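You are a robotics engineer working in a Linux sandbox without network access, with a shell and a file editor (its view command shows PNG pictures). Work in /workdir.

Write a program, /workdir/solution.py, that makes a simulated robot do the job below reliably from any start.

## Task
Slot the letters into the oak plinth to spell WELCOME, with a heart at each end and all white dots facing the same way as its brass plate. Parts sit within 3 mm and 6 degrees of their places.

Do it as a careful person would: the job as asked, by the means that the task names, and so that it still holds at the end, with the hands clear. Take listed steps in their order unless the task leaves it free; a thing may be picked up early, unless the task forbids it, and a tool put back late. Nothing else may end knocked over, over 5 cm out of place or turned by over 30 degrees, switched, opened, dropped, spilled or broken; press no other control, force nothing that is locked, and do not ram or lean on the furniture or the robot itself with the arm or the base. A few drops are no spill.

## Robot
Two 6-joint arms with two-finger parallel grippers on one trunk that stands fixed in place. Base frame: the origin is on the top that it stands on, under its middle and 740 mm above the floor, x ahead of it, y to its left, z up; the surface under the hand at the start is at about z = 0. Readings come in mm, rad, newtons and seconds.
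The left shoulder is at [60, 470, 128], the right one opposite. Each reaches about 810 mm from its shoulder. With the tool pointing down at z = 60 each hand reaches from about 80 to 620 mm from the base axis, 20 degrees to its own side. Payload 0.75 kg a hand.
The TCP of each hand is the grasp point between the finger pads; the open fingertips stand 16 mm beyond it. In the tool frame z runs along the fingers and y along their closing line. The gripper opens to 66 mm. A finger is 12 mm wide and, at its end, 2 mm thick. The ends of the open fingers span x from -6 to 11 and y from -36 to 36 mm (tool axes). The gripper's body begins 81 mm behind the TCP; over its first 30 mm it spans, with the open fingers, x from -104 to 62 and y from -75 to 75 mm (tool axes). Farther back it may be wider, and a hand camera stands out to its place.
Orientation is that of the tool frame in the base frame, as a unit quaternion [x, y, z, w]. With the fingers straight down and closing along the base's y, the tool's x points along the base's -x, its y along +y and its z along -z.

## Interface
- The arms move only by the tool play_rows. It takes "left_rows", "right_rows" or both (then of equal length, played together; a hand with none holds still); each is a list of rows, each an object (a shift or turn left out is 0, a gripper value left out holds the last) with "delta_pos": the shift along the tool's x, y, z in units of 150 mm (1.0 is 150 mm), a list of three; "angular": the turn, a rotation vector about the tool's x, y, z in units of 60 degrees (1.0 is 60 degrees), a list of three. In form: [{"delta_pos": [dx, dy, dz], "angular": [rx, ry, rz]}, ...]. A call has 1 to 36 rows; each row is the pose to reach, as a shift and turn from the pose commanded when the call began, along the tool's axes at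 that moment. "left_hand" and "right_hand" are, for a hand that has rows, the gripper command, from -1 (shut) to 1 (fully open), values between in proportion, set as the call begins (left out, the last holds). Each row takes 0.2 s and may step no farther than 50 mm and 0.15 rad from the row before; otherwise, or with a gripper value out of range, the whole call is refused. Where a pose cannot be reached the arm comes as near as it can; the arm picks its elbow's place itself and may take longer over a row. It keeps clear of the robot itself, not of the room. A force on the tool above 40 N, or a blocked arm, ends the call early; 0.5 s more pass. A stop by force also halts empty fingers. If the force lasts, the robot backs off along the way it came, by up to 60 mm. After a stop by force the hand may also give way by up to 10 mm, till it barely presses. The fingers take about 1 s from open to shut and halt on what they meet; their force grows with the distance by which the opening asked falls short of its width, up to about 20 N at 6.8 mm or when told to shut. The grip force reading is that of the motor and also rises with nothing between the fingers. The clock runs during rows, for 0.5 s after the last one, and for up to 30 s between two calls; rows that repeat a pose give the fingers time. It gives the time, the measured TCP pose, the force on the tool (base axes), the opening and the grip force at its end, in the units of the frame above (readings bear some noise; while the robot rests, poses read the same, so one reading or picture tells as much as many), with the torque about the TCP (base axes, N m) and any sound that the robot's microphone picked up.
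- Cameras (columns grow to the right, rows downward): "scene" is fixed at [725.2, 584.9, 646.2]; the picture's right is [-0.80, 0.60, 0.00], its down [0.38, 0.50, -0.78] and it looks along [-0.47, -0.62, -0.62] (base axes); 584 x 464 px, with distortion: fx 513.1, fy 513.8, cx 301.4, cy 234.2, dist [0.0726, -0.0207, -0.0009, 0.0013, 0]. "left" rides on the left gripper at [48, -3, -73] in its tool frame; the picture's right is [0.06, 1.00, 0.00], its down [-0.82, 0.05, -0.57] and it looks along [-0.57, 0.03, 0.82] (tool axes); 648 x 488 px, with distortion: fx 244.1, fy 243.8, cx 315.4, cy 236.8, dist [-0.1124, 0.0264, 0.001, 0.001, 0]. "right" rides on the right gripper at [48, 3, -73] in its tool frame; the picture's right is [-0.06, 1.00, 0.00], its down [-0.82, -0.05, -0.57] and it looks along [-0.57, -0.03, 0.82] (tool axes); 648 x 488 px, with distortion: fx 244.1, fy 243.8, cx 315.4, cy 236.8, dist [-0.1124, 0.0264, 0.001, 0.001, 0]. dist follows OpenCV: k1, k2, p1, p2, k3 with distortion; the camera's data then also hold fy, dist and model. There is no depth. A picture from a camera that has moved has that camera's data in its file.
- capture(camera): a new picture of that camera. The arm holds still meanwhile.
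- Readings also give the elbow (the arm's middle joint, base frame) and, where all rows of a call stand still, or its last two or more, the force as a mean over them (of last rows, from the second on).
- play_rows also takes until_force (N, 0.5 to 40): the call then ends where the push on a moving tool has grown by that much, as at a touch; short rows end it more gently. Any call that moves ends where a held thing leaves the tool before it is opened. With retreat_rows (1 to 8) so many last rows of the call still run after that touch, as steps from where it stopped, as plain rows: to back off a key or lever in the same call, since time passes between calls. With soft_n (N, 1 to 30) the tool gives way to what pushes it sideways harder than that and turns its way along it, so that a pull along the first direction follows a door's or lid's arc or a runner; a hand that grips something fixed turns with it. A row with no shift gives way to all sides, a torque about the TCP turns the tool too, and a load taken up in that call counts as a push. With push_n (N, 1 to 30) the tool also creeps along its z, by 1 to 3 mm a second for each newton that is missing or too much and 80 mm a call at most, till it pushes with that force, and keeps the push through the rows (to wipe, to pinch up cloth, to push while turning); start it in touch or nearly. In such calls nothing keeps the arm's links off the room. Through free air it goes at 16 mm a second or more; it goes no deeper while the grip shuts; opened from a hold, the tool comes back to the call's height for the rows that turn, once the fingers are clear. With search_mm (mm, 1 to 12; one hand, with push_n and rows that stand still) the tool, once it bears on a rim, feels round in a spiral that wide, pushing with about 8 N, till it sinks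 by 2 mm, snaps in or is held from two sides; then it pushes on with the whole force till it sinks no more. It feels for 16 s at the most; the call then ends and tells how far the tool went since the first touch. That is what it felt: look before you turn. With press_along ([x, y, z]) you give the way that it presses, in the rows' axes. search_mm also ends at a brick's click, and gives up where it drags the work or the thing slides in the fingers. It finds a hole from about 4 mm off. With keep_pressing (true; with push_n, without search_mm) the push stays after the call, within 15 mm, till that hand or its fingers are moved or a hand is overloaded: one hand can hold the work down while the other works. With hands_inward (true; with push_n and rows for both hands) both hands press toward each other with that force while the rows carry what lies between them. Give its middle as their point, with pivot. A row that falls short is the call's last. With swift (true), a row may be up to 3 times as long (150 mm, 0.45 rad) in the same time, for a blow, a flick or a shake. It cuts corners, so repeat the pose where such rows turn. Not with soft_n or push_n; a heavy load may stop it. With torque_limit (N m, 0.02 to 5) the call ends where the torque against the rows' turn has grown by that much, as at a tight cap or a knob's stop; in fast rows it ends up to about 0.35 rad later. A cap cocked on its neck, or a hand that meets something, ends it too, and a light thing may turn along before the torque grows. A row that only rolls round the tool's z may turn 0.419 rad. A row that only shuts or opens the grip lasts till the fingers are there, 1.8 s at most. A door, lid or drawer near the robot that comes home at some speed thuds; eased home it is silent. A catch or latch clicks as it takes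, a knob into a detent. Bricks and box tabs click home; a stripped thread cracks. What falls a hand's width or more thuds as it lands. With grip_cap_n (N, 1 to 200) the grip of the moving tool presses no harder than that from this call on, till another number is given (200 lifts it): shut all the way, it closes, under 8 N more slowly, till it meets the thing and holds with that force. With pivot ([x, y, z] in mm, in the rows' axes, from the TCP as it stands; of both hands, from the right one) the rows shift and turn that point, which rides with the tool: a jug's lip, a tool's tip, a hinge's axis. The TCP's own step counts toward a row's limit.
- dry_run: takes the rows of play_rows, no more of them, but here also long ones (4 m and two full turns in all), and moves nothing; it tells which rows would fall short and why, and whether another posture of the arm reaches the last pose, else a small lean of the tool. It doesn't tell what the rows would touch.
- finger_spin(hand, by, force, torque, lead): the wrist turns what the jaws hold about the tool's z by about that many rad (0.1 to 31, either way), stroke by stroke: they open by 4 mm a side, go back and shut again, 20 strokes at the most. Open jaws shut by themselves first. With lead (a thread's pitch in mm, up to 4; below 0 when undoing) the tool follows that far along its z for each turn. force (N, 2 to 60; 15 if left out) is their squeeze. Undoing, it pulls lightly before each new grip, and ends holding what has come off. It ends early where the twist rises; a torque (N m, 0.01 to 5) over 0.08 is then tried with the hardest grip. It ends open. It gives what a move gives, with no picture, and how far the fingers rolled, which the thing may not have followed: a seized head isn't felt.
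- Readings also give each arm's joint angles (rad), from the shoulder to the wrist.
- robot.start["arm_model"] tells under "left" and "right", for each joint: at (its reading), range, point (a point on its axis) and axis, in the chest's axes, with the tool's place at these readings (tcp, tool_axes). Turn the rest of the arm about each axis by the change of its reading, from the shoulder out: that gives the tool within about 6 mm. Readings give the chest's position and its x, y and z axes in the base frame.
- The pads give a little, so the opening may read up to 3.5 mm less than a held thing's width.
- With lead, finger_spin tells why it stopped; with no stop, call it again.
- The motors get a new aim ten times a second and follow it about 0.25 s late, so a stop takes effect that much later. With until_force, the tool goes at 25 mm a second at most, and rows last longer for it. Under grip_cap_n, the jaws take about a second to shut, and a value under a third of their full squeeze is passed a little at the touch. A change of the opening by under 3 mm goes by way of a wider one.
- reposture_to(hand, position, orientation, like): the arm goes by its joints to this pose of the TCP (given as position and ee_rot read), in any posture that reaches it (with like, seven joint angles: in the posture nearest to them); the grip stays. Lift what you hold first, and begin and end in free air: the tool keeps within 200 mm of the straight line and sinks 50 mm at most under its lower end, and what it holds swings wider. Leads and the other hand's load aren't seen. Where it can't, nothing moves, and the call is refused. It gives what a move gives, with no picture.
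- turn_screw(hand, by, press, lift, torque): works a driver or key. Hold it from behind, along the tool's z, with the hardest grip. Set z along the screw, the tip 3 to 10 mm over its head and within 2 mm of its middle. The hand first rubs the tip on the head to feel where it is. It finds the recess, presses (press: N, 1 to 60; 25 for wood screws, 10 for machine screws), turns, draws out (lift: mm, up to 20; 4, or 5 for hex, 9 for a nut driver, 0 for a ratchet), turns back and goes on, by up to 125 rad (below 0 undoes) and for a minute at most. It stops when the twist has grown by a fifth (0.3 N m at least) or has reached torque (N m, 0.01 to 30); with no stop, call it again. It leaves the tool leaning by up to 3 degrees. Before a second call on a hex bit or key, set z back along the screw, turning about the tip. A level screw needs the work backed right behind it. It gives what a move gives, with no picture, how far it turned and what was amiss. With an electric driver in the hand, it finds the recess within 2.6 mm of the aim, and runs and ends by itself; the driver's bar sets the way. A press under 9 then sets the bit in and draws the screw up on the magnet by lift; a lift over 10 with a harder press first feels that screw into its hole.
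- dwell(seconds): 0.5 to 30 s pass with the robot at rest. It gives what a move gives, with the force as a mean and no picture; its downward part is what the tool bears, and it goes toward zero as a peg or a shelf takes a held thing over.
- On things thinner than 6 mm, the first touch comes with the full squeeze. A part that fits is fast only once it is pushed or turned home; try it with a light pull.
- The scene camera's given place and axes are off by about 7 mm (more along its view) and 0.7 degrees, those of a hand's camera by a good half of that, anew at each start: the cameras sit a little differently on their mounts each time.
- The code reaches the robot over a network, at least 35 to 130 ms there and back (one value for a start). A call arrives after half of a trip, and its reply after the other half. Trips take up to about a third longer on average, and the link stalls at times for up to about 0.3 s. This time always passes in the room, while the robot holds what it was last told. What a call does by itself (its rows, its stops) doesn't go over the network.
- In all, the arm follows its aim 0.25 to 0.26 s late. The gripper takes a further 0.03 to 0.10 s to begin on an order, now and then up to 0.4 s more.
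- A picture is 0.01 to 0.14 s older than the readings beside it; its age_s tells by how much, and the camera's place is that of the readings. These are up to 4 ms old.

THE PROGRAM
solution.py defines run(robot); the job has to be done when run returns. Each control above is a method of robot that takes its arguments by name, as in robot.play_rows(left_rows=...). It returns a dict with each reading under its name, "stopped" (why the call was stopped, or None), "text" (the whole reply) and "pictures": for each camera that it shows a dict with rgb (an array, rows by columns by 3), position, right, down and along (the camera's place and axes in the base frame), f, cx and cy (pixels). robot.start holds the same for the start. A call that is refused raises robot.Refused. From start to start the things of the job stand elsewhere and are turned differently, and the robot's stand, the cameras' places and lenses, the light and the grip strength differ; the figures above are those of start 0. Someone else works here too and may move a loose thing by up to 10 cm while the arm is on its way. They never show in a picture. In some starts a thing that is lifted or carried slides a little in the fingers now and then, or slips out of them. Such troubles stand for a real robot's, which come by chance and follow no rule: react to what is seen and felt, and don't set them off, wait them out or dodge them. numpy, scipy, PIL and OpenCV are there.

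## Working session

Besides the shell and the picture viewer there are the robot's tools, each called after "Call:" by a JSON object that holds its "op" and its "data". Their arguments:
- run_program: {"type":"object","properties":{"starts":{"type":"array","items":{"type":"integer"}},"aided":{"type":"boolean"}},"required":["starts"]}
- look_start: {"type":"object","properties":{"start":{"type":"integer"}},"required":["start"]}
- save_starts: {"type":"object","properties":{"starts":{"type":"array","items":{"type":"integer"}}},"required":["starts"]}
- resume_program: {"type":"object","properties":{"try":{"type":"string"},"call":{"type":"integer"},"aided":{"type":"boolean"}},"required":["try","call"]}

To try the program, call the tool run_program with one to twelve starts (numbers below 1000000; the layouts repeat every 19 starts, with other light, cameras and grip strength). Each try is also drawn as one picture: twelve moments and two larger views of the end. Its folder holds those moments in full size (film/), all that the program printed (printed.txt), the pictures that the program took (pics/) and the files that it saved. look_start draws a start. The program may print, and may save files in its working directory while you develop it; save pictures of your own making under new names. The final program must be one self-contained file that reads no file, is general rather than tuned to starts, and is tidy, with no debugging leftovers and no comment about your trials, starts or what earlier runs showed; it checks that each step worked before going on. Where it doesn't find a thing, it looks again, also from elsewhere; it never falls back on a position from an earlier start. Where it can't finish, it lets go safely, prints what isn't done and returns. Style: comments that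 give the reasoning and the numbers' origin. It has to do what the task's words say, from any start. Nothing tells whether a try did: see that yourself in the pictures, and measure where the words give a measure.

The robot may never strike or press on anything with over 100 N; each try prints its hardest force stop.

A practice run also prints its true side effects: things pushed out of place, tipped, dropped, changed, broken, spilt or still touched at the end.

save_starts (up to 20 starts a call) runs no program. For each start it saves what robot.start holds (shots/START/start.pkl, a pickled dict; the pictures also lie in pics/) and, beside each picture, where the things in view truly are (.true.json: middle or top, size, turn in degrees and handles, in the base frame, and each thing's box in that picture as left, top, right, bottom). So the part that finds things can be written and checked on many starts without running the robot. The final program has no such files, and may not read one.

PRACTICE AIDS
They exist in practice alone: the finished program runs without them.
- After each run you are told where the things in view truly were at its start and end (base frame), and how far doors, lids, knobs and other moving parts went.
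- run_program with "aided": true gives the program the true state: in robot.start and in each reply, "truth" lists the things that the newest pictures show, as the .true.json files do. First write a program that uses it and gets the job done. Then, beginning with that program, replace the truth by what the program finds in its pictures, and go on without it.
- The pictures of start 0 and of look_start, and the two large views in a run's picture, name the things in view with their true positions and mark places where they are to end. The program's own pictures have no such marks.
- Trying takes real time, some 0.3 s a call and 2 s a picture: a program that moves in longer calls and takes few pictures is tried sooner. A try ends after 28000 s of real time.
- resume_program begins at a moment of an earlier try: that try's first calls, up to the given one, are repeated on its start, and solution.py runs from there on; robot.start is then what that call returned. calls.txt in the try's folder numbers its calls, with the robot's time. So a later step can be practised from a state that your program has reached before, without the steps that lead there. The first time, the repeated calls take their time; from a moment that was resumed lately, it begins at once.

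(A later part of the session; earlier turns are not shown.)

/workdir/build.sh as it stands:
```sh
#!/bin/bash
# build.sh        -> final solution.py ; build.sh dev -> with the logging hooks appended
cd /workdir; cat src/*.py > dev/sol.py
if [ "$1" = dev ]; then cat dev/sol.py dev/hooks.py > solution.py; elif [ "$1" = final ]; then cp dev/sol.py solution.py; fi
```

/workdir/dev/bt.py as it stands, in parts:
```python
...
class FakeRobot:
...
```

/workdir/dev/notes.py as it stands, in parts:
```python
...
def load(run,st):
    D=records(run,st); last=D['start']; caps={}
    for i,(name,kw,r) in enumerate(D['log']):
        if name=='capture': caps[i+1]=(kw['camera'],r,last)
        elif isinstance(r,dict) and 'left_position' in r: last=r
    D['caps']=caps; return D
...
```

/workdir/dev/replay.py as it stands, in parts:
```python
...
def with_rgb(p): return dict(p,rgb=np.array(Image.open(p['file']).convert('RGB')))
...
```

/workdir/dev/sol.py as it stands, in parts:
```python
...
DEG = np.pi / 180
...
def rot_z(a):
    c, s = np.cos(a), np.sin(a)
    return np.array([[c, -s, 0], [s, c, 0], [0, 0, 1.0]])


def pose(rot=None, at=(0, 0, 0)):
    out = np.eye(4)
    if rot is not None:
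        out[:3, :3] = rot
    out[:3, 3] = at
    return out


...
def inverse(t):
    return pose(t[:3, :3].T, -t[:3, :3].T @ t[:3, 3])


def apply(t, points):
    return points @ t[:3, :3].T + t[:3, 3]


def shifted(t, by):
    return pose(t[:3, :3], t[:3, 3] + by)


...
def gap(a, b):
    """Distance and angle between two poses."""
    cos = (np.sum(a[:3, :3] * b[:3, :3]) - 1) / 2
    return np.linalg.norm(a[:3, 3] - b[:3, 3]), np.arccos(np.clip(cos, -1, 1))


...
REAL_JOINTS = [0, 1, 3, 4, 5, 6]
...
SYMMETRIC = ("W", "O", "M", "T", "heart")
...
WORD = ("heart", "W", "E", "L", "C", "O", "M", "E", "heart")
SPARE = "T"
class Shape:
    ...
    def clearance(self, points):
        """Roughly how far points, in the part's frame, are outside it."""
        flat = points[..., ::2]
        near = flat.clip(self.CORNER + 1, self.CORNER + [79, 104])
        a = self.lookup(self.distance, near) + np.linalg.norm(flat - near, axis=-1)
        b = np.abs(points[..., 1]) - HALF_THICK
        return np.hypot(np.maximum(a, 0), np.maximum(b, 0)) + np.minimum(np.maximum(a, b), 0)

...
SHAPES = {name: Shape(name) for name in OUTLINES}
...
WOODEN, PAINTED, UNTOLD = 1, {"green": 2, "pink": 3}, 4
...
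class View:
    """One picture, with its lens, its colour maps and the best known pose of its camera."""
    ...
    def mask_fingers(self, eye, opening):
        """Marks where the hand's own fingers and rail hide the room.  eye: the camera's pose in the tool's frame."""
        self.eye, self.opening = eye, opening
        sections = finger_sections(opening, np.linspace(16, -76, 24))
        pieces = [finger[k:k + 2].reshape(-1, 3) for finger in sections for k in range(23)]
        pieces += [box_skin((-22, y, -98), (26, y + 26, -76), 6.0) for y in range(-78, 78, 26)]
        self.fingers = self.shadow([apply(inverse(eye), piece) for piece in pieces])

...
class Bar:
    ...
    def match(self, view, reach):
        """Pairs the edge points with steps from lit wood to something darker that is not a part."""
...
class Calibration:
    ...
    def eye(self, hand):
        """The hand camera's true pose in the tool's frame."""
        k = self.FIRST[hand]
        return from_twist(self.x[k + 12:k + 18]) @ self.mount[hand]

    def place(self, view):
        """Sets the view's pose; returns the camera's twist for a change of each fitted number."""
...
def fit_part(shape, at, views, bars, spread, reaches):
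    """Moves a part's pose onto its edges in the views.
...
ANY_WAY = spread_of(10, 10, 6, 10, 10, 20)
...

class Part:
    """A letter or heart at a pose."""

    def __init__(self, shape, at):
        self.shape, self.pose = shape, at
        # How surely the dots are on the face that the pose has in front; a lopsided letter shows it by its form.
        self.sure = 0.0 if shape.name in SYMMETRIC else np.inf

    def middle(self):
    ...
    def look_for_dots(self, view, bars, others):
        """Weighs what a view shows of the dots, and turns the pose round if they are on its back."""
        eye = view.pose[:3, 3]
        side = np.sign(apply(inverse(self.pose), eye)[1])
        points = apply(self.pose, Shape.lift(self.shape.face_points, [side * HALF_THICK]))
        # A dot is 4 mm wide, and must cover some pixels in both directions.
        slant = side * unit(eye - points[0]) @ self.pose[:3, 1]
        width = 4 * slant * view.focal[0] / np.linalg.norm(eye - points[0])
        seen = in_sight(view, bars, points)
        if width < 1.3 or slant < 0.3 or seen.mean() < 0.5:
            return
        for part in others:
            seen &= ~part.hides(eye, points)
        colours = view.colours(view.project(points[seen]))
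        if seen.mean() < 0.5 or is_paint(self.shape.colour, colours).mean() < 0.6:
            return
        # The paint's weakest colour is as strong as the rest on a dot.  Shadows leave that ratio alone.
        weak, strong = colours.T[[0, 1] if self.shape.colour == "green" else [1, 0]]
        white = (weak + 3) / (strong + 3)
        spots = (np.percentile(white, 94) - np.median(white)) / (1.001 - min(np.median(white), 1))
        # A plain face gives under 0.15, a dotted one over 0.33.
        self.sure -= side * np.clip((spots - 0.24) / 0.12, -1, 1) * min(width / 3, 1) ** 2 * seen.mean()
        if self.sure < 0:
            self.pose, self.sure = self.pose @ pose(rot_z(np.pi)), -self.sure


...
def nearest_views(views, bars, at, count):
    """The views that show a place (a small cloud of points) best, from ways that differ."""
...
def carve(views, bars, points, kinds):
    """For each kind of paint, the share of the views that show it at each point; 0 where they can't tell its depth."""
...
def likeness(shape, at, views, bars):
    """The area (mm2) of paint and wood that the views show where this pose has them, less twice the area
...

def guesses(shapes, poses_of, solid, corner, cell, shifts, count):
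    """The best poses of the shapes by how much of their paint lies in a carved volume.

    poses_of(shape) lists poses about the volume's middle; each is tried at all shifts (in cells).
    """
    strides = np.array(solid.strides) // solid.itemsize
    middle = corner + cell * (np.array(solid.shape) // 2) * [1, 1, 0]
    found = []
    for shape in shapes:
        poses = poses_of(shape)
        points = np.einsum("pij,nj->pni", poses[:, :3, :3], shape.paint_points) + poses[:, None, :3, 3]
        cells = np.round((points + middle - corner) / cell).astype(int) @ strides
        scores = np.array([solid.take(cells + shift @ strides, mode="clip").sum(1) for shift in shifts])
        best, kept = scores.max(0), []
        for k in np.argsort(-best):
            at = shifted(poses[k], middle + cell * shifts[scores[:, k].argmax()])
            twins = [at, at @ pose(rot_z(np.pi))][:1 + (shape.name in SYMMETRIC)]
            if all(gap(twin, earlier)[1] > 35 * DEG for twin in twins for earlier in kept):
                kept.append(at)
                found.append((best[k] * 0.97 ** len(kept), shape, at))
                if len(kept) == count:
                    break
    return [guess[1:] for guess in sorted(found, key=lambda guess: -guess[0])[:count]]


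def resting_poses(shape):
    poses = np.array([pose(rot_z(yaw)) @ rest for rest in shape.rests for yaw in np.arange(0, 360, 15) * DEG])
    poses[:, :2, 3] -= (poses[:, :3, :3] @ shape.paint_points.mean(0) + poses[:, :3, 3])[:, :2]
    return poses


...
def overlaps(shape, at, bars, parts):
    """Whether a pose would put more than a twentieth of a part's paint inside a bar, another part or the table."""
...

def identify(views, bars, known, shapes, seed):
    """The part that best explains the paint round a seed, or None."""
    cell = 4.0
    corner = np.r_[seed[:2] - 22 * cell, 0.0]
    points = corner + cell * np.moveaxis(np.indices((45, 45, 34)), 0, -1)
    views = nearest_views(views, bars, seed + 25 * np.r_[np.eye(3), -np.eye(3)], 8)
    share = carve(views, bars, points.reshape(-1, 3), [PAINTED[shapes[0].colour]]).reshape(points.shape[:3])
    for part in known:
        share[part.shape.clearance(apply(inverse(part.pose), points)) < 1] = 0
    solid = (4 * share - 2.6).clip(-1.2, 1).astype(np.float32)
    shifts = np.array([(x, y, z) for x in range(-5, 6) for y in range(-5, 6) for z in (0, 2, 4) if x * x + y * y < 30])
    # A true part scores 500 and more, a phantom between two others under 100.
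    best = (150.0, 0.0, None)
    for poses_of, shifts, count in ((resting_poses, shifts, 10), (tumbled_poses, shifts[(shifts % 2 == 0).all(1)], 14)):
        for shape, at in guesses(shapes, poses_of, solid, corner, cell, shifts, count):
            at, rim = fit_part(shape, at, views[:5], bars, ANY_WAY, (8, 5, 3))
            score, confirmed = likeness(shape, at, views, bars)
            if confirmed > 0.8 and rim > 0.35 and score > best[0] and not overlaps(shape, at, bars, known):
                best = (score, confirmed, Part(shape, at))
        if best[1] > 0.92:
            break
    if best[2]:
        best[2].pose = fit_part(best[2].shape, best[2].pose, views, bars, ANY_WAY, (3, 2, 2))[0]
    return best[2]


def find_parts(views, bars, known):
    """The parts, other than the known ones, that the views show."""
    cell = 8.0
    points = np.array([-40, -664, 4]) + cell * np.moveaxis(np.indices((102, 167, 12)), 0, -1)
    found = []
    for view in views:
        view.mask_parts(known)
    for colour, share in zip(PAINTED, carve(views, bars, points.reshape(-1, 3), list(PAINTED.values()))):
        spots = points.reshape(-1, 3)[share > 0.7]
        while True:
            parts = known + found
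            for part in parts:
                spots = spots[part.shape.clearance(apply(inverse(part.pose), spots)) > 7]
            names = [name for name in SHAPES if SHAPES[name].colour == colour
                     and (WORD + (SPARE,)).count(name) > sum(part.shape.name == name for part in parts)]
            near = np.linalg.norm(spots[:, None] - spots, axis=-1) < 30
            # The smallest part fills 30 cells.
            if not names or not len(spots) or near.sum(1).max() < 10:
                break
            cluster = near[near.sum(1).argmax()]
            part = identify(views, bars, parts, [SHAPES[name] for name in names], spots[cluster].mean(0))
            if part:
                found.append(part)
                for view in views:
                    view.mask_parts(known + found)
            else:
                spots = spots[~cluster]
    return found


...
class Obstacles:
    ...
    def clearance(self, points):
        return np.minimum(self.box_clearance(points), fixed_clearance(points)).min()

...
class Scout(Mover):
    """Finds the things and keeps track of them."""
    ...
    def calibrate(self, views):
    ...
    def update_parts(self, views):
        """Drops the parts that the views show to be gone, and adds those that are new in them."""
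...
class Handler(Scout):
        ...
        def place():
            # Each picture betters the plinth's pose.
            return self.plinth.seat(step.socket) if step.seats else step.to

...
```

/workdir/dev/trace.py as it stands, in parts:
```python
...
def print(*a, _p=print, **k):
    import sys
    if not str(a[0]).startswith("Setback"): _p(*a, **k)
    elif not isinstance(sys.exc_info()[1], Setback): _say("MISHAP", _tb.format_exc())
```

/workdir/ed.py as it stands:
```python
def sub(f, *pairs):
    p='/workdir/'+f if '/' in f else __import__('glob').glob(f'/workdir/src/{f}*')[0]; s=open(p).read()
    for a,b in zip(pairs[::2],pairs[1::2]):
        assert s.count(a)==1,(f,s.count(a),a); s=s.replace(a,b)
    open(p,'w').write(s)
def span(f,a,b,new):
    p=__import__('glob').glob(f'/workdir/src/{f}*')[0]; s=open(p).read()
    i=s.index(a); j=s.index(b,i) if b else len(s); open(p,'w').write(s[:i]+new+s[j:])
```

```bash
cd /workdir/dev; cat bt.py | head -60; cat sv2.py; python - <<'E'
from bt import *
D=load('021',39); calls=sorted(D['caps'])
T={}
for c in calls[:21]:
    for t in D['caps'][c][1]['truth']:
        if 'dotted' in t['name']: T[(t['name'],tuple(np.round(np.array(t['centre'])/20)))]=t
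for t in T.values(): print(t['name'],t['centre'],t['yaw'],t['tilt'])
E
```

```text
# bt.py RUN START... : replays the bar tracking on the recorded pictures; prints where it differs from the truth
from notes import *
class FakeRobot:
    Refused=Exception
    def __init__(s,start): s.start=start
def truth_bars(r):
    return [(t['name'],np.array(t['centre'][:2]),t['yaw']) for t in r.get('truth') or [] if 'dotted' not in t['name'] and t.get('size') and max(t['size'])>300]
def track(run,st,verbose=False):
    D=load(run,st); w=Scout(FakeRobot(D['start'])); cal=w.cal; calls=sorted(D['caps']); notes=[n for n in D['notes'] if n['kind']=='look']
    def view(c):
        cam,r,last=D['caps'][c]
        v=View(cam,with_rgb(r['pictures'][cam]),*(() if cam=='scene' else (np.array(last[cam+'_joint angles'])[REAL_JOINTS],)))
        if cam!='scene': v.mask_fingers(cal.eye(cam),last[cam+'_opening'])
        cal.place(v); return v
    w.calibrate([view(c) for c in calls[:21]])
    ref={}; out=[]; prev=calls[20]; errs=[]; ag=[]
    for c in calls[21:]:
        cam,r,last=D['caps'][c]
        for name,kw,_ in D['log'][prev:c]:
            g=kw.get('left_hand',kw.get('right_hand'))
            if g==-1: [cal.loosen(b,1.0) for b in cal.bars[1:]]
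            if name=='play_rows' and len(kw.get('left_rows',kw.get('right_rows')))>2 and g is None: cal.loosen(cal.bars[0],0.4)
        prev=c
        n=next((n for n in notes if n['call']>=c and n['hand']==cam),None)
        if cam=='scene' or n is None or n['call']>c+3: continue
        v=view(c); v.mask_parts([Part(SHAPES[a],b) for a,b in n['parts']]); old=[b.pose for b in cal.bars]
        ok=cal.absorb(v); A=[tuple(map(int,np.sum(b.agreement(v),1))) for b in cal.bars]
        ag+=[(f/s,c,k,f,s) for k,(f,s) in enumerate(A) if s>=10]
        if not ok: out.append(f'LOST@{c}{A}')
        for a,b in zip(old,cal.bars):
            d=to_twist(inverse(a)@b.pose)[[0,1,5]]/[1,1,DEG]
            if np.abs(d*[1,1,4]).max()>1.5: out.append(f'mv{b.number}@{c}{d.round(1)}')
        for name,at,yaw in truth_bars(r):
            b=min(cal.bars,key=lambda b:np.linalg.norm(b.pose[:2,3]-at))
            if A[b.number][1]<10: continue
            e=np.r_[b.pose[:2,3]-at,wrap(2*(heading(b.pose)-yaw*DEG))/2/DEG*4]; errs.append((c,b.number,e))
    bad=[]
    for k in range(3):
        E=[(c,e) for c,b,e in errs if b==k]
        if E:
            m=np.median([e for c,e in E],0); bad+=[f'{k}@{c}{(e-m).round(1)}' for c,e in E if np.abs(e-m).max()>2.5]
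    ag.sort()
    print(run,st,'views',len(calls),'agree',np.round(np.percentile([a[0] for a in ag],[2,10,50]),2),[a[1:] for a in ag[:3]],'\n   ',' '.join(out)[:500],'\n    BAD',len(bad),' '.join(bad)[:400],flush=True)
if __name__=='__main__':
    for st in sys.argv[2:]: track(sys.argv[1],int(st))
from bt import *
import sol
ims=[]
for a in sys.argv[1:]:
    run,st=a.split(':'); st=int(st); D=load(run,st); calls=sorted(D['caps']); t0=time.time()
    w=Scout(FakeRobot(D['start'])); cal=w.cal
    def view(c):
        cam,r,last=D['caps'][c]
        v=View(cam,with_rgb(r['pictures'][cam]),*(() if cam=='scene' else (np.array(last[cam+'_joint angles'])[REAL_JOINTS],)))
        if cam!='scene': v.mask_fingers(cal.eye(cam),last[cam+'_opening'])
        cal.place(v); return v
    V=[view(c) for c in calls[:21]]; w.calibrate(V); w.update_parts(V[1:])
    T={(t['name'],tuple(np.round(np.array(t['centre'])/20))):t for c in calls[:21] for t in D['caps'][c][1]['truth'] if 'dotted' in t['name']}.values()
    m=np.median([p.middle()-min(T,key=lambda t:np.linalg.norm(p.middle()-t['centre']))['centre'] for p in w.parts],0)
    for t in T:
        if min(np.linalg.norm(p.middle()-m-t['centre']) for p in w.parts)>8:
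            S=SHAPES[NAME[t['name']]]; at=pose(rot_z(t['yaw']*DEG),t['centre']+m-S.middle)
            vs=nearest_views(V[1:],cal.bars,apply(at,S.middle)+25*np.r_[np.eye(3),-np.eye(3)],8)
            at,rim=fit_part(S,at,vs[:5],cal.bars,ANY_WAY,(8,5,3))
            print(a,S.name,t['centre'],rim,likeness(S,at,vs,cal.bars),[round(float(likeness(S,at,[v],cal.bars)[1]),2) for v in vs],overlaps(S,at,cal.bars,[]))
            vs=(vs*8)[:8]
            ims+=[overlay(v,cal.bars,[(S,at,(255,0,0))],size=200) for v in vs]
            for v in vs:
                import copy; v=copy.copy(v)
                v.rgb=np.array([[0,0,0],[150,100,40],[0,200,0],[255,100,200],[255,255,255]],np.uint8)[v.kinds]; ims.append(overlay(v,cal.bars,[(S,at,(255,0,0))],size=200))
            _l=sol.likeness
            def lk(s,at_,*k):
                r=_l(s,at_,*k); print('   try',s.name,(apply(at_,s.middle)-m-t['centre']).round(0),'ang %.0f'%(gap(at,at_)[1]/DEG),np.round(r,2)); return r
            sol.likeness=lk; known=[p for p in w.parts if np.linalg.norm(p.middle()-m-t['centre'])>30]
            print(find_parts(V[1:],cal.bars,known)); sol.likeness=_l
sheet(ims,8,'../v/hold.png')
dotted heart [333.0, -378.0, 31.0] 87.0 0
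dotted double-you letter [378.0, 213.0, 40.0] -104.0 0
dotted ee letter [382.0, -427.0, 40.0] 59.0 0
dotted ell letter [218.0, -33.0, 40.0] -79.0 0
dotted cee letter [224.0, -168.0, 40.0] 53.0 0
dotted oh letter [220.0, -101.0, 40.0] 105.0 0
dotted em letter [361.0, -519.0, 40.0] -30.0 0
dotted ee letter [200.0, 189.0, 40.0] 122.0 0
dotted heart [285.0, 5.0, 37.0] 90.0 0
dotted tee letter [285.0, -265.0, 46.0] 90.0 0
```

View /workdir/runs/021_start39/pics/006_scene.png

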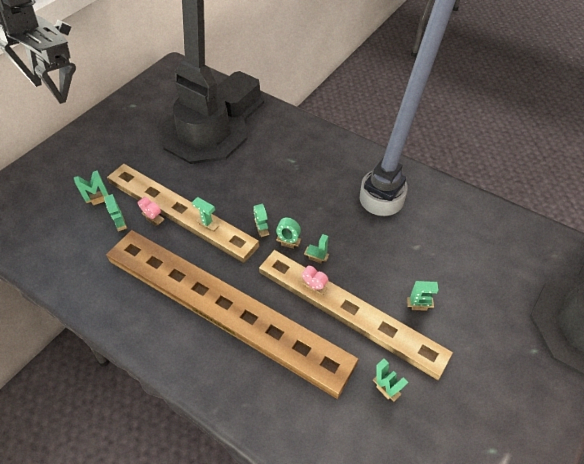

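```bash
cd /workdir/dev; cat > sv3.py <<'E'
from bt import *
import sol
def survey(run,st):
    D=load(run,st); calls=sorted(D['caps'])
    w=Scout(FakeRobot(D['start'])); cal=w.cal
    def view(c):
        cam,r,last=D['caps'][c]
        v=View(cam,with_rgb(r['pictures'][cam]),*(() if cam=='scene' else (np.array(last[cam+'_joint angles'])[REAL_JOINTS],)))
        if cam!='scene': v.mask_fingers(cal.eye(cam),last[cam+'_opening'])
        cal.place(v); return v
    V=[view(c) for c in calls[:21]]; w.calibrate(V)
    T=list({(t['name'],tuple(np.round(np.array(t['centre'])/20))):t for c in calls[:21] for t in D['caps'][c][1]['truth'] if 'dotted' in t['name']}.values())
    return D,w,V,T
if __name__=='__main__':
  for a in sys.argv[1:]:
    run,st=a.split(':'); D,w,V,T=survey(run,int(st))
    _l,_f,_i=sol.likeness,sol.fit_part,sol.identify; rims=[]
    def fp(*a): r=_f(*a); rims.append(r[1]); return r
    def lk(s,at_,*k):
        r=_l(s,at_,*k); t=min(T,key=lambda t:np.linalg.norm(apply(at_,s.middle)-t['centre']))
        if r[0]>100: print('   try',s.name,'near',NAME[t['name']],(apply(at_,s.middle)-t['centre']).round(0),'tilt %.0f'%(np.arccos(min(1,at_[2,2]))/DEG),np.round(r,2),'rim %.2f'%rims[-1])
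        return r
    def idf(*a): print('seed',a[-1].round(0)); p=_i(*a); print(' ->',p and p.shape.name); return p
    sol.likeness,sol.fit_part,sol.identify=lk,fp,idf
    w.update_parts(V[1:])
    sol.likeness,sol.fit_part,sol.identify=_l,_f,_i
E
python sv3.py 021:39; cat ../src/60*.py
```

```text
seed [ 222. -112.   51.]
   try W near O [ 3. -6.  5.] tilt 2 [1054.46    0.91] rim 0.40
   try M near O [ 2. -3.  0.] tilt 1 [1001.7     0.89] rim 0.29
   try W near O [ 4. -5. 20.] tilt 162 [390.07   0.92] rim 0.44
   try E near O [ 2. -9. -1.] tilt 8 [1116.19    0.94] rim 0.55
   try E near O [ 2. -5. -2.] tilt 8 [1095.61    0.93] rim 0.47
   try W near O [0. 0. 3.] tilt 87 [543.75   0.91] rim 0.31
   try M near O [ 4. -2. 23.] tilt 176 [431.7    0.89] rim 0.37
   try W near O [  4. -25.   4.] tilt 89 [634.05   0.93] rim 0.43
   try M near O [  1. -29.   8.] tilt 84 [608.2    0.91] rim 0.38
   try E near O [ 4. -6. 22.] tilt 174 [484.09   0.96] rim 0.48
 -> E
seed [ 222. -168.   52.]
   try C near C [ 0. -5. -1.] tilt 0 [1062.65    1.  ] rim 0.99
   try E near C [-1. -7. -1.] tilt 2 [716.33   0.82] rim 0.54
   try O near C [ 0. -5. -1.] tilt 1 [971.1    0.93] rim 0.85
   try E near C [-5. -3. -4.] tilt 4 [623.07   0.84] rim 0.36
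   try O near C [-2. -4. -2.] tilt 2 [731.24   0.9 ] rim 0.46
   try L near C [-0. -7.  1.] tilt 3 [634.71   0.85] rim 0.59
   try L near C [-1. -6.  2.] tilt 53 [272.16   0.87] rim 0.58
   try C near C [-4. -4. -2.] tilt 4 [738.23   0.93] rim 0.51
   try W near C [-0. -6.  2.] tilt 4 [442.71   0.75] rim 0.52
 -> C
seed [201. 177.  52.]
   try W near E [-2. -6. -3.] tilt 7 [1337.45    0.92] rim 0.56
   try E near E [-2. -4. -0.] tilt 0 [1585.97    0.99] rim 0.99
   try E near E [-2. -5. -0.] tilt 0 [1447.02    0.96] rim 0.79
   try W near E [ -0. -10.  19.] tilt 178 [388.39   0.9 ] rim 0.50
   try M near E [ -2. -10.  -0.] tilt 0 [1025.53    0.87] rim 0.47
   try E near E [-2. -4. 19.] tilt 180 [572.7   1. ] rim 0.98
   try W near E [-4. -7. -3.] tilt 6 [1007.39    0.89] rim 0.33
   try E near E [ -4. -12.  15.] tilt 169 [380.58   0.93] rim 0.51
   try O near E [-0. -8. -0.] tilt 7 [1167.13    0.95] rim 0.45
   try W near E [  5. -20.   7.] tilt 96 [353.3    0.86] rim 0.46
 -> E
seed [ 384. -433.   52.]
   try W near E [ 0. -5. -2.] tilt 6 [1225.99    0.83] rim 0.43
   try O near E [-1. -6.  1.] tilt 3 [1333.03    0.92] rim 0.35
   try O near E [ 1. -6. -1.] tilt 5 [1403.66    0.92] rim 0.46
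   try L near E [ 1. -4. -0.] tilt 1 [1510.21    0.99] rim 0.97
   try M near E [-1. -8.  1.] tilt 1 [762.32   0.77] rim 0.33
   try L near E [ 4. -6.  3.] tilt 4 [976.78   0.95] rim 0.47
   try W near E [ 7. -7.  0.] tilt 4 [436.52   0.75] rim 0.18
   try O near E [ 6. -7. -4.] tilt 6 [902.75   0.87] rim 0.26
 -> L
seed [ 362. -521.   52.]
   try M near M [ 2. -3.  0.] tilt 0 [1840.25    1.  ] rim 0.98
   try W near M [ 3. -3. 21.] tilt 179 [221.65   0.98] rim 0.66
   try M near M [ 2. -3. 20.] tilt 179 [350.84   0.99] rim 0.89
   try W near M [ 7. -6. -1.] tilt 8 [1484.68    0.95] rim 0.56
   try W near M [ 16. -11.   5.] tilt 90 [210.15   0.85] rim 0.39
   try W near M [-10.   3.   7.] tilt 90 [829.36   0.9 ] rim 0.40
   try M near M [-8.  2.  5.] tilt 89 [806.78   0.88] rim 0.37
   try O near M [13. -8.  4.] tilt 10 [667.68   0.84] rim 0.36
   try M near M [10. -7.  8.] tilt 95 [261.1    0.86] rim 0.36
 -> M
seed [377. 210.  52.]
   try W near W [-1. -3. -0.] tilt 0 [1881.37    1.  ] rim 0.99
   try W near W [-2. -5. 16.] tilt 178 [121.57   0.84] rim 0.51
   try O near W [-1. -4. -1.] tilt 3 [1258.07    0.94] rim 0.67
   try W near W [ -3. -11.   3.] tilt 82 [603.33   0.85] rim 0.51
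   try W near W [1. 5. 4.] tilt 85 [642.02   0.87] rim 0.46
   try T near W [ 0.  5. -1.] tilt 5 [1165.62    0.94] rim 0.76
   try O near W [1. 7. 4.] tilt 101 [488.32   0.9 ] rim 0.60
   try O near W [ -5. -19.   5.] tilt 95 [597.03   0.88] rim 0.53
   try T near W [-1. -2. 21.] tilt 178 [222.65   0.93] rim 0.51
 -> W
seed [215. -30.  42.]
   try O near L [-2.  2.  0.] tilt 1 [212.34   0.76] rim 0.39
   try T near L [-2.  7. -2.] tilt 6 [319.9    0.82] rim 0.61
   try O near L [-0. -6. -1.] tilt 8 [185.36   0.73] rim 0.53
   try T near L [ 0. -8. -5.] tilt 44 [292.12   0.91] rim 0.53
   try T near L [-3.  8. -1.] tilt 3 [182.54   0.75] rim 0.52
   try O near L [-2.  9. -0.] tilt 5 [251.59   0.78] rim 0.46
   try T near L [-3.  7. -1.] tilt 5 [315.93   0.81] rim 0.64
 -> T
seed [ 219. -150.   51.]
 -> None
seed [ 287. -268.   71.]
   try O near T [ 2. -6.  9.] tilt 8 [580.43   0.72] rim 0.31
   try O near T [-1. -6.  9.] tilt 2 [401.73   0.69] rim 0.27
   try O near T [-2. -3.  8.] tilt 9 [397.26   0.68] rim 0.21
   try O near T [-3. -1.  2.] tilt 9 [128.24   0.65] rim 0.28
   try O near T [ 1.  1. 12.] tilt 22 [523.85   0.72] rim 0.37
   try O near T [-0. -5.  9.] tilt 12 [607.11   0.73] rim 0.28
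   try O near T [ 2. -9.  8.] tilt 33 [568.85   0.7 ] rim 0.31
   try O near T [-0. -5.  9.] tilt 13 [397.76   0.69] rim 0.25
   try O near T [0. 8. 8.] tilt 46 [567.12   0.71] rim 0.37
   try O near T [-5. -1.  3.] tilt 16 [111.1    0.66] rim 0.23
   try O near T [ -8. -11.  10.] tilt 30 [175.63   0.68] rim 0.12
   try O near T [ 1.  3. 11.] tilt 27 [227.17   0.64] rim 0.26
   try O near T [-6. -0.  7.] tilt 25 [175.13   0.64] rim 0.14
 -> None
seed [ 387. -425.   66.]
 -> None
seed [216. -55.  38.]
 -> None
seed [219. -90.  50.]
 -> None
seed [203. 156.  53.]
 -> None
seed [ 210. -147.   14.]
 -> None
seed [ 391. -446.   33.]
 -> None
seed [ 286. -268.   33.]
   try O near T [ 2. -7. 11.] tilt 17 [595.39   0.71] rim 0.29
   try O near T [-3. -0.  7.] tilt 3 [351.01   0.68] rim 0.24
   try O near T [-4. -2.  3.] tilt 12 [142.05   0.66] rim 0.23
   try O near T [ 2.  2. 11.] tilt 26 [536.03   0.72] rim 0.30
   try O near T [ 1. -8. 10.] tilt 25 [577.37   0.71] rim 0.30
   try O near T [-1. -6. 10.] tilt 13 [384.05   0.68] rim 0.27
   try O near T [-0. -4. 10.] tilt 8 [425.04   0.69] rim 0.27
   try O near T [-1. 10.  8.] tilt 49 [404.86   0.69] rim 0.34
   try O near T [4. 2. 6.] tilt 34 [330.32   0.66] rim 0.29
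   try O near T [ -1. -11.   9.] tilt 40 [173.3    0.62] rim 0.22
   try O near T [-2. -7.  9.] tilt 28 [120.45   0.63] rim 0.19
 -> None
seed [ 335. -380.   45.]
   try heart near heart [ 2. -4.  1.] tilt 0 [1451.13    0.99] rim 0.96
   try heart near heart [2. 6. 5.] tilt 38 [910.06   0.94] rim 0.67
   try heart near heart [  1. -13.   2.] tilt 38 [910.23   0.94] rim 0.63
   try heart near heart [ 2.  8. 18.] tilt 112 [485.44   0.96] rim 0.78
   try heart near heart [  1. -16.  18.] tilt 111 [479.52   0.96] rim 0.81
   try heart near heart [ 1. -4.  2.] tilt 3 [535.03   0.76] rim 0.34
   try heart near heart [6. 7. 6.] tilt 47 [301.62   0.78] rim 0.26
   try heart near heart [  0. -13.   4.] tilt 44 [544.89   0.82] rim 0.22
   try heart near heart [ 2. -4.  2.] tilt 1 [432.98   0.73] rim 0.38
 -> heart
seed [285.   0.  52.]
   try heart near heart [-1. -4.  0.] tilt 0 [912.     0.94] rim 0.92
   try heart near heart [-0.  6.  4.] tilt 44 [816.96   0.89] rim 0.47
   try heart near heart [  1. -13.   3.] tilt 41 [804.37   0.9 ] rim 0.54
   try heart near heart [-1.  4. 10.] tilt 98 [579.27   0.87] rim 0.68
   try heart near heart [ -0. -13.  17.] tilt 115 [308.07   0.89] rim 0.71
   try heart near heart [ 3. -5.  2.] tilt 15 [299.21   0.72] rim 0.40
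   try heart near heart [ 1. -4.  1.] tilt 5 [225.37   0.67] rim 0.38
   try heart near heart [-2. -9.  3.] tilt 48 [462.88   0.78] rim 0.45
   try heart near heart [-7.  5.  3.] tilt 56 [414.95   0.73] rim 0.42
   try heart near heart [4. 2. 1.] tilt 38 [118.36   0.67] rim 0.36
 -> heart
# ---------------------------------------------------------------------------
# Fitting a part to pictures
# ---------------------------------------------------------------------------

def behind_bars(bars, eye, points):
    """Which points (base frame) a bar hides from this eye."""
    hidden = np.zeros(len(points), bool)
    low = np.flatnonzero(points[:, 2] < 30)
    for bar in bars if len(low) else ():
        to_bar = inverse(bar.pose)
        starts = apply(to_bar, points[low]) - [0, 0, bar.top / 2]
        ways = apply(to_bar, eye) - [0, 0, bar.top / 2] - starts + 1e-9
        a, b = (-bar.size / 2 - starts) / ways, (bar.size / 2 - starts) / ways
        hidden[low] |= np.maximum(a, b).min(1) > np.maximum(np.minimum(a, b).max(1), 0)
    return hidden


def in_sight(view, bars, points):
    """Which points (base frame) neither a bar nor a finger hides."""
    local = view.local(points)
    seen = view.shows(local)
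    if view.camera != "scene":  # a hand's camera looks along the gap, so the fingers hide nothing in it
        seen |= (np.abs(apply(view.eye, local)[:, 1]) < view.opening / 2 + 3) & view.inside(view.lens(local))
    return seen & ~behind_bars(bars, view.pose[:3, 3], points)


def visible_edges(shape, at, view, bars):
    """The edge points that a view shows of a part: their numbers, whether each is on the paint's rim,
    their places in the camera's frame, and their pixels and outward normals in the picture."""
    sight = unit(apply(inverse(at), view.pose[:3, 3]) - shape.edge_at)
    first, second = np.sum(sight * shape.edge_first, 1), np.sum(sight * shape.edge_second, 1)
    contour = shape.edge_convex & (first * second < 0)
    # Faces seen at under 8 degrees are too thin in the picture to tell their two edges apart.
    crease = (shape.edge_sharp | shape.edge_joint) & (np.minimum(first, second) > 0.14)
    index = np.flatnonzero(contour | crease)
    beside = shape.edge_at[index] + 0.4 * (shape.edge_first + shape.edge_second)[index]
    rim = (shape.edge_label[index] == PAINT) & (shape.edge_joint[index]
                                                | contour[index] & (shape.cast(beside, -sight[index]) != PAINT))
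    free = (shape.cast(beside, sight[index]) == 0) & in_sight(view, bars, apply(at, shape.edge_at[index]))
    index, rim = index[free], rim[free]
    relative = inverse(view.pose) @ at
    points, rot = apply(relative, shape.edge_at[index]), relative[:3, :3]
    pixels, normals, _ = view.edge_normals(points, shape.edge_along[index] @ rot.T, shape.edge_out[index] @ rot.T)
    return index, rim, points, pixels, normals


def match_part(shape, at, view, bars, reach):
    """Pairs a part's visible edges with steps in the picture; within a wide reach (px), only its rim.

    Returns the edges' numbers, the steps' pixels, normals and offsets, whether each is on
    the paint's rim, and how many rim points were sought.
    """
    index, rim, _, pixels, normals = visible_edges(shape, at, view, bars)
    offset, fall = np.zeros(len(index)), np.zeros(len(index))
    for some, mix in ((rim, TINT[shape.colour]), (~rim & (reach <= 3), None)):
        if some.any():
            offset[some], fall[some] = find_steps(view, mix, pixels[some], normals[some], reach)
    found = pixels + offset[:, None] * normals
    on, off = (is_paint(shape.colour, view.colours(found + k * normals)) for k in (-1.5, 3.0))
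    good = np.where(rim, (fall > 5) & on & ~off, fall > 15)
    # A rim can't show against another part, nor where its own colour is lost.
    masked = any_paint(view.colours(pixels + 3 * normals)) | is_untold(view.colours(pixels - 2 * normals))
    sought = rim & (good | ~masked)
    return index[good], found[good], normals[good], offset[good], rim[good], int(sought.sum())


def fit_part(shape, at, views, bars, spread, reaches):
    """Moves a part's pose onto its edges in the views.

    spread: 6 x 6 square root of the covariance of its twist from the given pose, about its
    middle and in the base's axes.  Returns the pose and the share of its rim that was found.
    """
    prior, loose, share = at, np.linalg.inv(spread @ spread.T), 0.0
    for reach in reaches:
        matches = [match_part(shape, at, view, bars, reach) for view in views]
        for _ in range(2):
            middle = apply(at, shape.middle)
            back = np.r_[apply(prior, shape.middle) - middle, to_twist(pose(prior[:3, :3] @ at[:3, :3].T))[3:]]
            info, pull, close = loose.copy(), loose @ back, 0
            for view, (index, found, normals, _, rim, _) in zip(views, matches):
                world = apply(at, shape.edge_at[index])
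                pixels, lens = view.lens_slope(view.local(world))
                across = np.einsum("ni,nij->nj", normals, lens) @ view.pose[:3, :3].T
                rows = np.c_[across, np.cross(world - middle, across)]
                miss = np.sum((found - pixels) * normals, 1)
                weight = np.where(rim, 1.0, 0.5) / (1 + (2 * miss / reach) ** 2) ** 2
                info += rows.T @ (rows * weight[:, None])
                pull += rows.T @ (weight * miss)
                close += np.sum(rim & (np.abs(miss) < 1.2))
            at = shifted(from_twist(np.linalg.solve(info, pull)) @ shifted(at, -middle), middle)
        # With little of the rim in sight, the share says nothing either way.
        share = (close + 3) / (sum(match[5] for match in matches) + 5)
    return at, share


def spread_of(*sigmas):
    """The spread for fit_part from three sigmas in mm and three in degrees."""
    return np.diag(np.array(sigmas, float) * [1, 1, 1, DEG, DEG, DEG])


ANY_WAY = spread_of(10, 10, 6, 10, 10, 20)
AT_REST = spread_of(4, 4, 0.5, 0.6, 0.6, 6)
```

```bash
cd /workdir; ls runs | tr '\n' ' '; cat > /tmp/e.py <<'E'
from ed import *
span('65', 'def guesses(', 'def resting_poses(', '''def guesses(shape, poses, solid, corner, cell, shifts, count):
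    """The best of a shape's poses by how much of its paint lies in a carved volume.

    The poses are given about the volume's middle; each is tried at all shifts (in cells).
    """
    strides = np.array(solid.strides) // solid.itemsize
    middle = corner + cell * (np.array(solid.shape) // 2) * [1, 1, 0]
    points = np.einsum("pij,nj->pni", poses[:, :3, :3], shape.paint_points) + poses[:, None, :3, 3]
    cells = np.round((points + middle - corner) / cell).astype(int) @ strides
    scores = np.array([solid.take(cells + shift @ strides, mode="clip").sum(1) for shift in shifts])
    kept = []
    for k in np.argsort(-scores.max(0)):
        at = shifted(poses[k], middle + cell * shifts[scores[:, k].argmax()])
        if all(gap(twin, earlier)[1] > 35 * DEG for twin in twins(shape, at) for earlier in kept):
            kept.append(at)
            if len(kept) == count:
                break
    return kept


def twins(shape, at):
    """The poses in which a shape looks as in this one, but for the dots."""
    return [at, at @ HALF_TURN][:1 + (shape.name in SYMMETRIC)]


''')
span('65', 'def identify(', 'def find_parts(', '''Match = namedtuple("Match", "worth rim confirmed shape pose")


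def try_pose(shape, at, views, bars, known):
    """Fits a shape to the views from a guess.  Its worth is 0 if it can't be the thing."""
    at, rim = fit_part(shape, at, views[:5], bars, ANY_WAY, (8, 5, 3))
    score, confirmed = likeness(shape, at, views, bars)
    possible = confirmed > 0.8 and rim > 0.35 and not overlaps(shape, at, bars, known)
    return Match(possible * score * rim, rim, confirmed, shape, at)


def identify(views, bars, known, shapes, seed):
    """The part that best explains the paint round a seed, or None."""
    cell = 4.0
    corner = np.r_[seed[:2] - 22 * cell, 0.0]
    points = corner + cell * np.moveaxis(np.indices((45, 45, 34)), 0, -1)
    views = nearest_views(views, bars, seed + 25 * np.r_[np.eye(3), -np.eye(3)], 8)
    share = carve(views, bars, points.reshape(-1, 3), [PAINTED[shapes[0].colour]]).reshape(points.shape[:3])
    for part in known:
        share[part.shape.clearance(apply(inverse(part.pose), points)) < 1] = 0
    solid = (4 * share - 2.6).clip(-1.2, 1).astype(np.float32)
    shifts = np.array([(x, y, z) for x in range(-5, 6) for y in range(-5, 6) for z in (0, 2, 4) if x * x + y * y < 30])
    matches = []
    for poses_of, shifts in ((resting_poses, shifts), (tumbled_poses, shifts[(shifts % 2 == 0).all(1)])):
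        matches += [try_pose(shape, at, views, bars, known) for shape in shapes
                    for at in guesses(shape, poses_of(shape), solid, corner, cell, shifts, 3 + 8 // len(shapes))]
        # An L fits on an E and a C on an O, so every shape is also tried on the best one's foot.
        foot = max(matches, key=lambda match: match.worth).pose
        matches += [try_pose(shape, at, views, bars, known) for shape in shapes for at in (foot, foot @ HALF_TURN)]
        best = max(matches, key=lambda match: match.worth)
        if best.confirmed > 0.92 and best.rim > 0.8:
            break
    # A true part is worth 400 and more, a phantom between two others under 100.
    if best.worth < 120:
        return None
    part = Part(best.shape, fit_part(best.shape, best.pose, views, bars, ANY_WAY, (3, 2, 2))[0])
    part.matches = matches
    return part


''')
sub('65', 'self.pose @ pose(rot_z(np.pi)), -self.sure', 'self.pose @ HALF_TURN, -self.sure')
sub('65', 'class Part:', 'HALF_TURN = pose(rot_z(np.pi))\n\n\nclass Part:')
sub('65', '''            names = [name for name in SHAPES if SHAPES[name].colour == colour
                     and (WORD + (SPARE,)).count(name) > sum(part.shape.name == name for part in parts)]
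''', '''            names = [name for name in SHAPES if SHAPES[name].colour == colour]
''')
E
python /tmp/e.py 2>&1 || PYTHONPATH=. python /tmp/e.py; ./build.sh
cd dev; cat > sv4.py <<'E'
from sv3 import *
for a in sys.argv[1:]:
    run,st=a.split(':'); D,w,V,T=survey(run,int(st)); t0=time.time(); w.update_parts(V[1:]); out=[]
    m=np.median([p.middle()-min(T,key=lambda t:np.linalg.norm(p.middle()-t['centre']))['centre'] for p in w.parts],0)
    for p in w.parts:
        t=min(T,key=lambda t:np.linalg.norm(p.middle()-t['centre'])); b=max(p.matches,key=lambda m:m.worth)
        o=max([x for x in p.matches if x.shape is not b.shape or min(gap(x.pose,tw)[1] for tw in twins(b.shape,b.pose))>20*DEG],key=lambda m:m.worth)
        bad=NAME[t['name']]!=p.shape.name or np.linalg.norm(p.middle()-m-t['centre'])>4
        if bad or b.rim<.88 or b.confirmed<.93 or o.worth/b.worth>.85 or b.worth<600: out.append(f"{'BAD('+NAME[t['name']]+') ' if bad else ''}{p.shape.name} w{b.worth:.0f} r{b.rim:.2f} c{b.confirmed:.2f} {o.shape.name}{o.worth/b.worth:.2f}")
    print(a,len(w.parts),round(time.time()-t0),'s',' | '.join(out),flush=True)
E
python sv4.py 021:39
```

```text
002_start3 003_start0 004_start0 004_start12 004_start6 005_start0 006_start10 006_start9 007_start8 008_start3 008_start5 009_start1 010_start19 010_start21 010_start22 010_start23 010_start24 010_start25 010_start26 010_start29 010_start30 010_start33 011_start0 011_start13 012_start0 012_start12 012_start13 013_start0 013_start13 014_start0 014_start3 014_start4 014_start5 014_start6 014_start7 015_start10 015_start11 015_start14 015_start2 015_start5 015_start6 016_start10 016_start11 016_start14 016_start2 016_start5 016_start6 017_start11 018_start11 018_start46 018_start53 018_start54 018_start55 018_start56 019_start46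 020_start20 020_start28 020_start31 020_start32 020_start49 020_start65 021_start38 021_start39 021_start41 021_start42 021_start50 021_start51 021:39 10 56 s O w1108 r0.85 c0.99 C0.90 | L w561 r0.91 c0.98 L0.65
```

```bash
cd /workdir; cat > /tmp/e.py <<'E'
from ed import *
sub('65', '''            names = [name for name in SHAPES if SHAPES[name].colour == colour]
''', '''            names = [name for name in SHAPES if SHAPES[name].colour == colour]
            if sum(p.shape.colour == colour for p in parts) >= (8 if colour == "green" else 2): break
''')
E
PYTHONPATH=. python /tmp/e.py; ./build.sh; cd dev; export OMP_NUM_THREADS=1 OPENBLAS_NUM_THREADS=1
(timeout 560 python sv4.py 021:38 021:39 021:41 021:42 021:50 021:51 020:20 020:28 020:31 020:32 020:49 020:65 018:46 018:53 > /tmp/a.txt 2>&1 &) ; timeout 560 python sv4.py 018:54 018:55 018:56 018:11 016:10 016:14 016:2 016:5 016:6 014:0 014:3 014:4 014:7 015:11 > /tmp/b.txt 2>&1; sleep 10; cat /tmp/a.txt /tmp/b.txt
```

```text
021:38 10 20 s O w1415 r0.96 c0.99 C0.89 | BAD(E) E w1900 r0.99 c1.00 L0.71
021:39 10 24 s O w1108 r0.85 c0.99 C0.90 | L w561 r0.91 c0.98 L0.65
021:41 10 22 s O w1717 r0.96 c0.99 C0.86
021:42 10 24 s O w1541 r0.98 c0.99 C0.89
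021:50 10 22 s O w1636 r0.99 c1.00 C0.87
021:51 10 25 s O w1491 r0.98 c0.99 C0.91 | heart w446 r0.87 c0.88 heart0.27
020:20 10 28 s 
020:28 10 19 s O w2691 r0.98 c1.00 C0.94 | heart w1190 r0.80 c0.93 heart0.38
020:31 10 18 s O w1556 r0.99 c0.99 C0.85
020:32 10 18 s O w1463 r0.98 c0.99 C0.91 | heart w505 r0.91 c0.88 heart0.39
020:49 10 19 s O w1292 r0.98 c1.00 C0.87
020:65 10 18 s O w2049 r0.96 c1.00 C0.91 | BAD(E) E w1849 r0.98 c0.99 L0.75
018:46 10 19 s O w1880 r0.92 c1.00 C0.93 | E w1075 r0.92 c0.99 E0.89 | heart w675 r0.86 c0.92 heart0.62
018:54 10 20 s O w1063 r0.99 c0.98 C0.90
018:55 10 20 s O w1231 r0.99 c0.99 C0.89 | heart w1371 r0.88 c0.95 heart0.40
018:56 10 21 s BAD(M) M w2707 r0.97 c0.99 M0.41 | BAD(E) E w1805 r0.97 c0.99 L0.76 | O w1350 r0.98 c1.00 C0.88
018:11 10 20 s O w1333 r0.98 c1.00 C0.87 | C w1360 r0.91 c0.92 L0.33
016:10 10 24 s O w1647 r0.98 c0.99 C0.90
016:14 10 25 s O w1535 r0.98 c1.00 C0.86 | heart w703 r0.78 c0.89 heart0.59
016:2 10 24 s O w2187 r0.94 c0.99 C0.93 | heart w976 r0.87 c0.92 heart0.39
016:5 10 21 s O w1708 r0.96 c1.00 C0.92
016:6 10 19 s O w2222 r0.94 c0.99 C0.92
014:0 10 17 s O w1484 r0.99 c1.00 C0.90 | heart w538 r0.84 c0.85 heart0.28
014:3 10 20 s 
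014:4 10 19 s O w1317 r0.95 c0.99 C0.87 | E w1367 r0.86 c0.94 L0.80 | heart w578 r0.81 c0.84 heart0.00 | heart w1250 r0.88 c0.86 heart0.27
014:7 10 18 s O w1430 r0.94 c0.99 C0.89 | L w587 r0.85 c0.98 W-0.00 | heart w1397 r0.87 c0.95 heart0.34 | heart w1583 r0.80 c0.93 heart0.41
Traceback (most recent call last):
  File "/workdir/dev/sv4.py", line 3, in <module>
    run,st=a.split(':'); D,w,V,T=survey(run,int(st)); t0=time.time(); w.update_parts(V[1:]); out=[]
                                 ~~~~~~^^^^^^^^^^^^^
  File "/workdir/dev/sv3.py", line 4, in survey
    D=load(run,st); calls=sorted(D['caps'])
  File "/workdir/dev/notes.py", line 3, in load
    D=records(run,st); last=D['start']; caps={}
  File "/workdir/dev/replay.py", line 5, in records
    d=glob.glob(f'/workdir/runs/{run}_start{st}')[0]; D=pickle.load(open(d+'/rec.pkl','rb'))
                                                                    ~~~~^^^^^^^^^^^^^^^^^^^
FileNotFoundError: [Errno 2] No such file or directory: '/workdir/runs/015_start11/rec.pkl'
```

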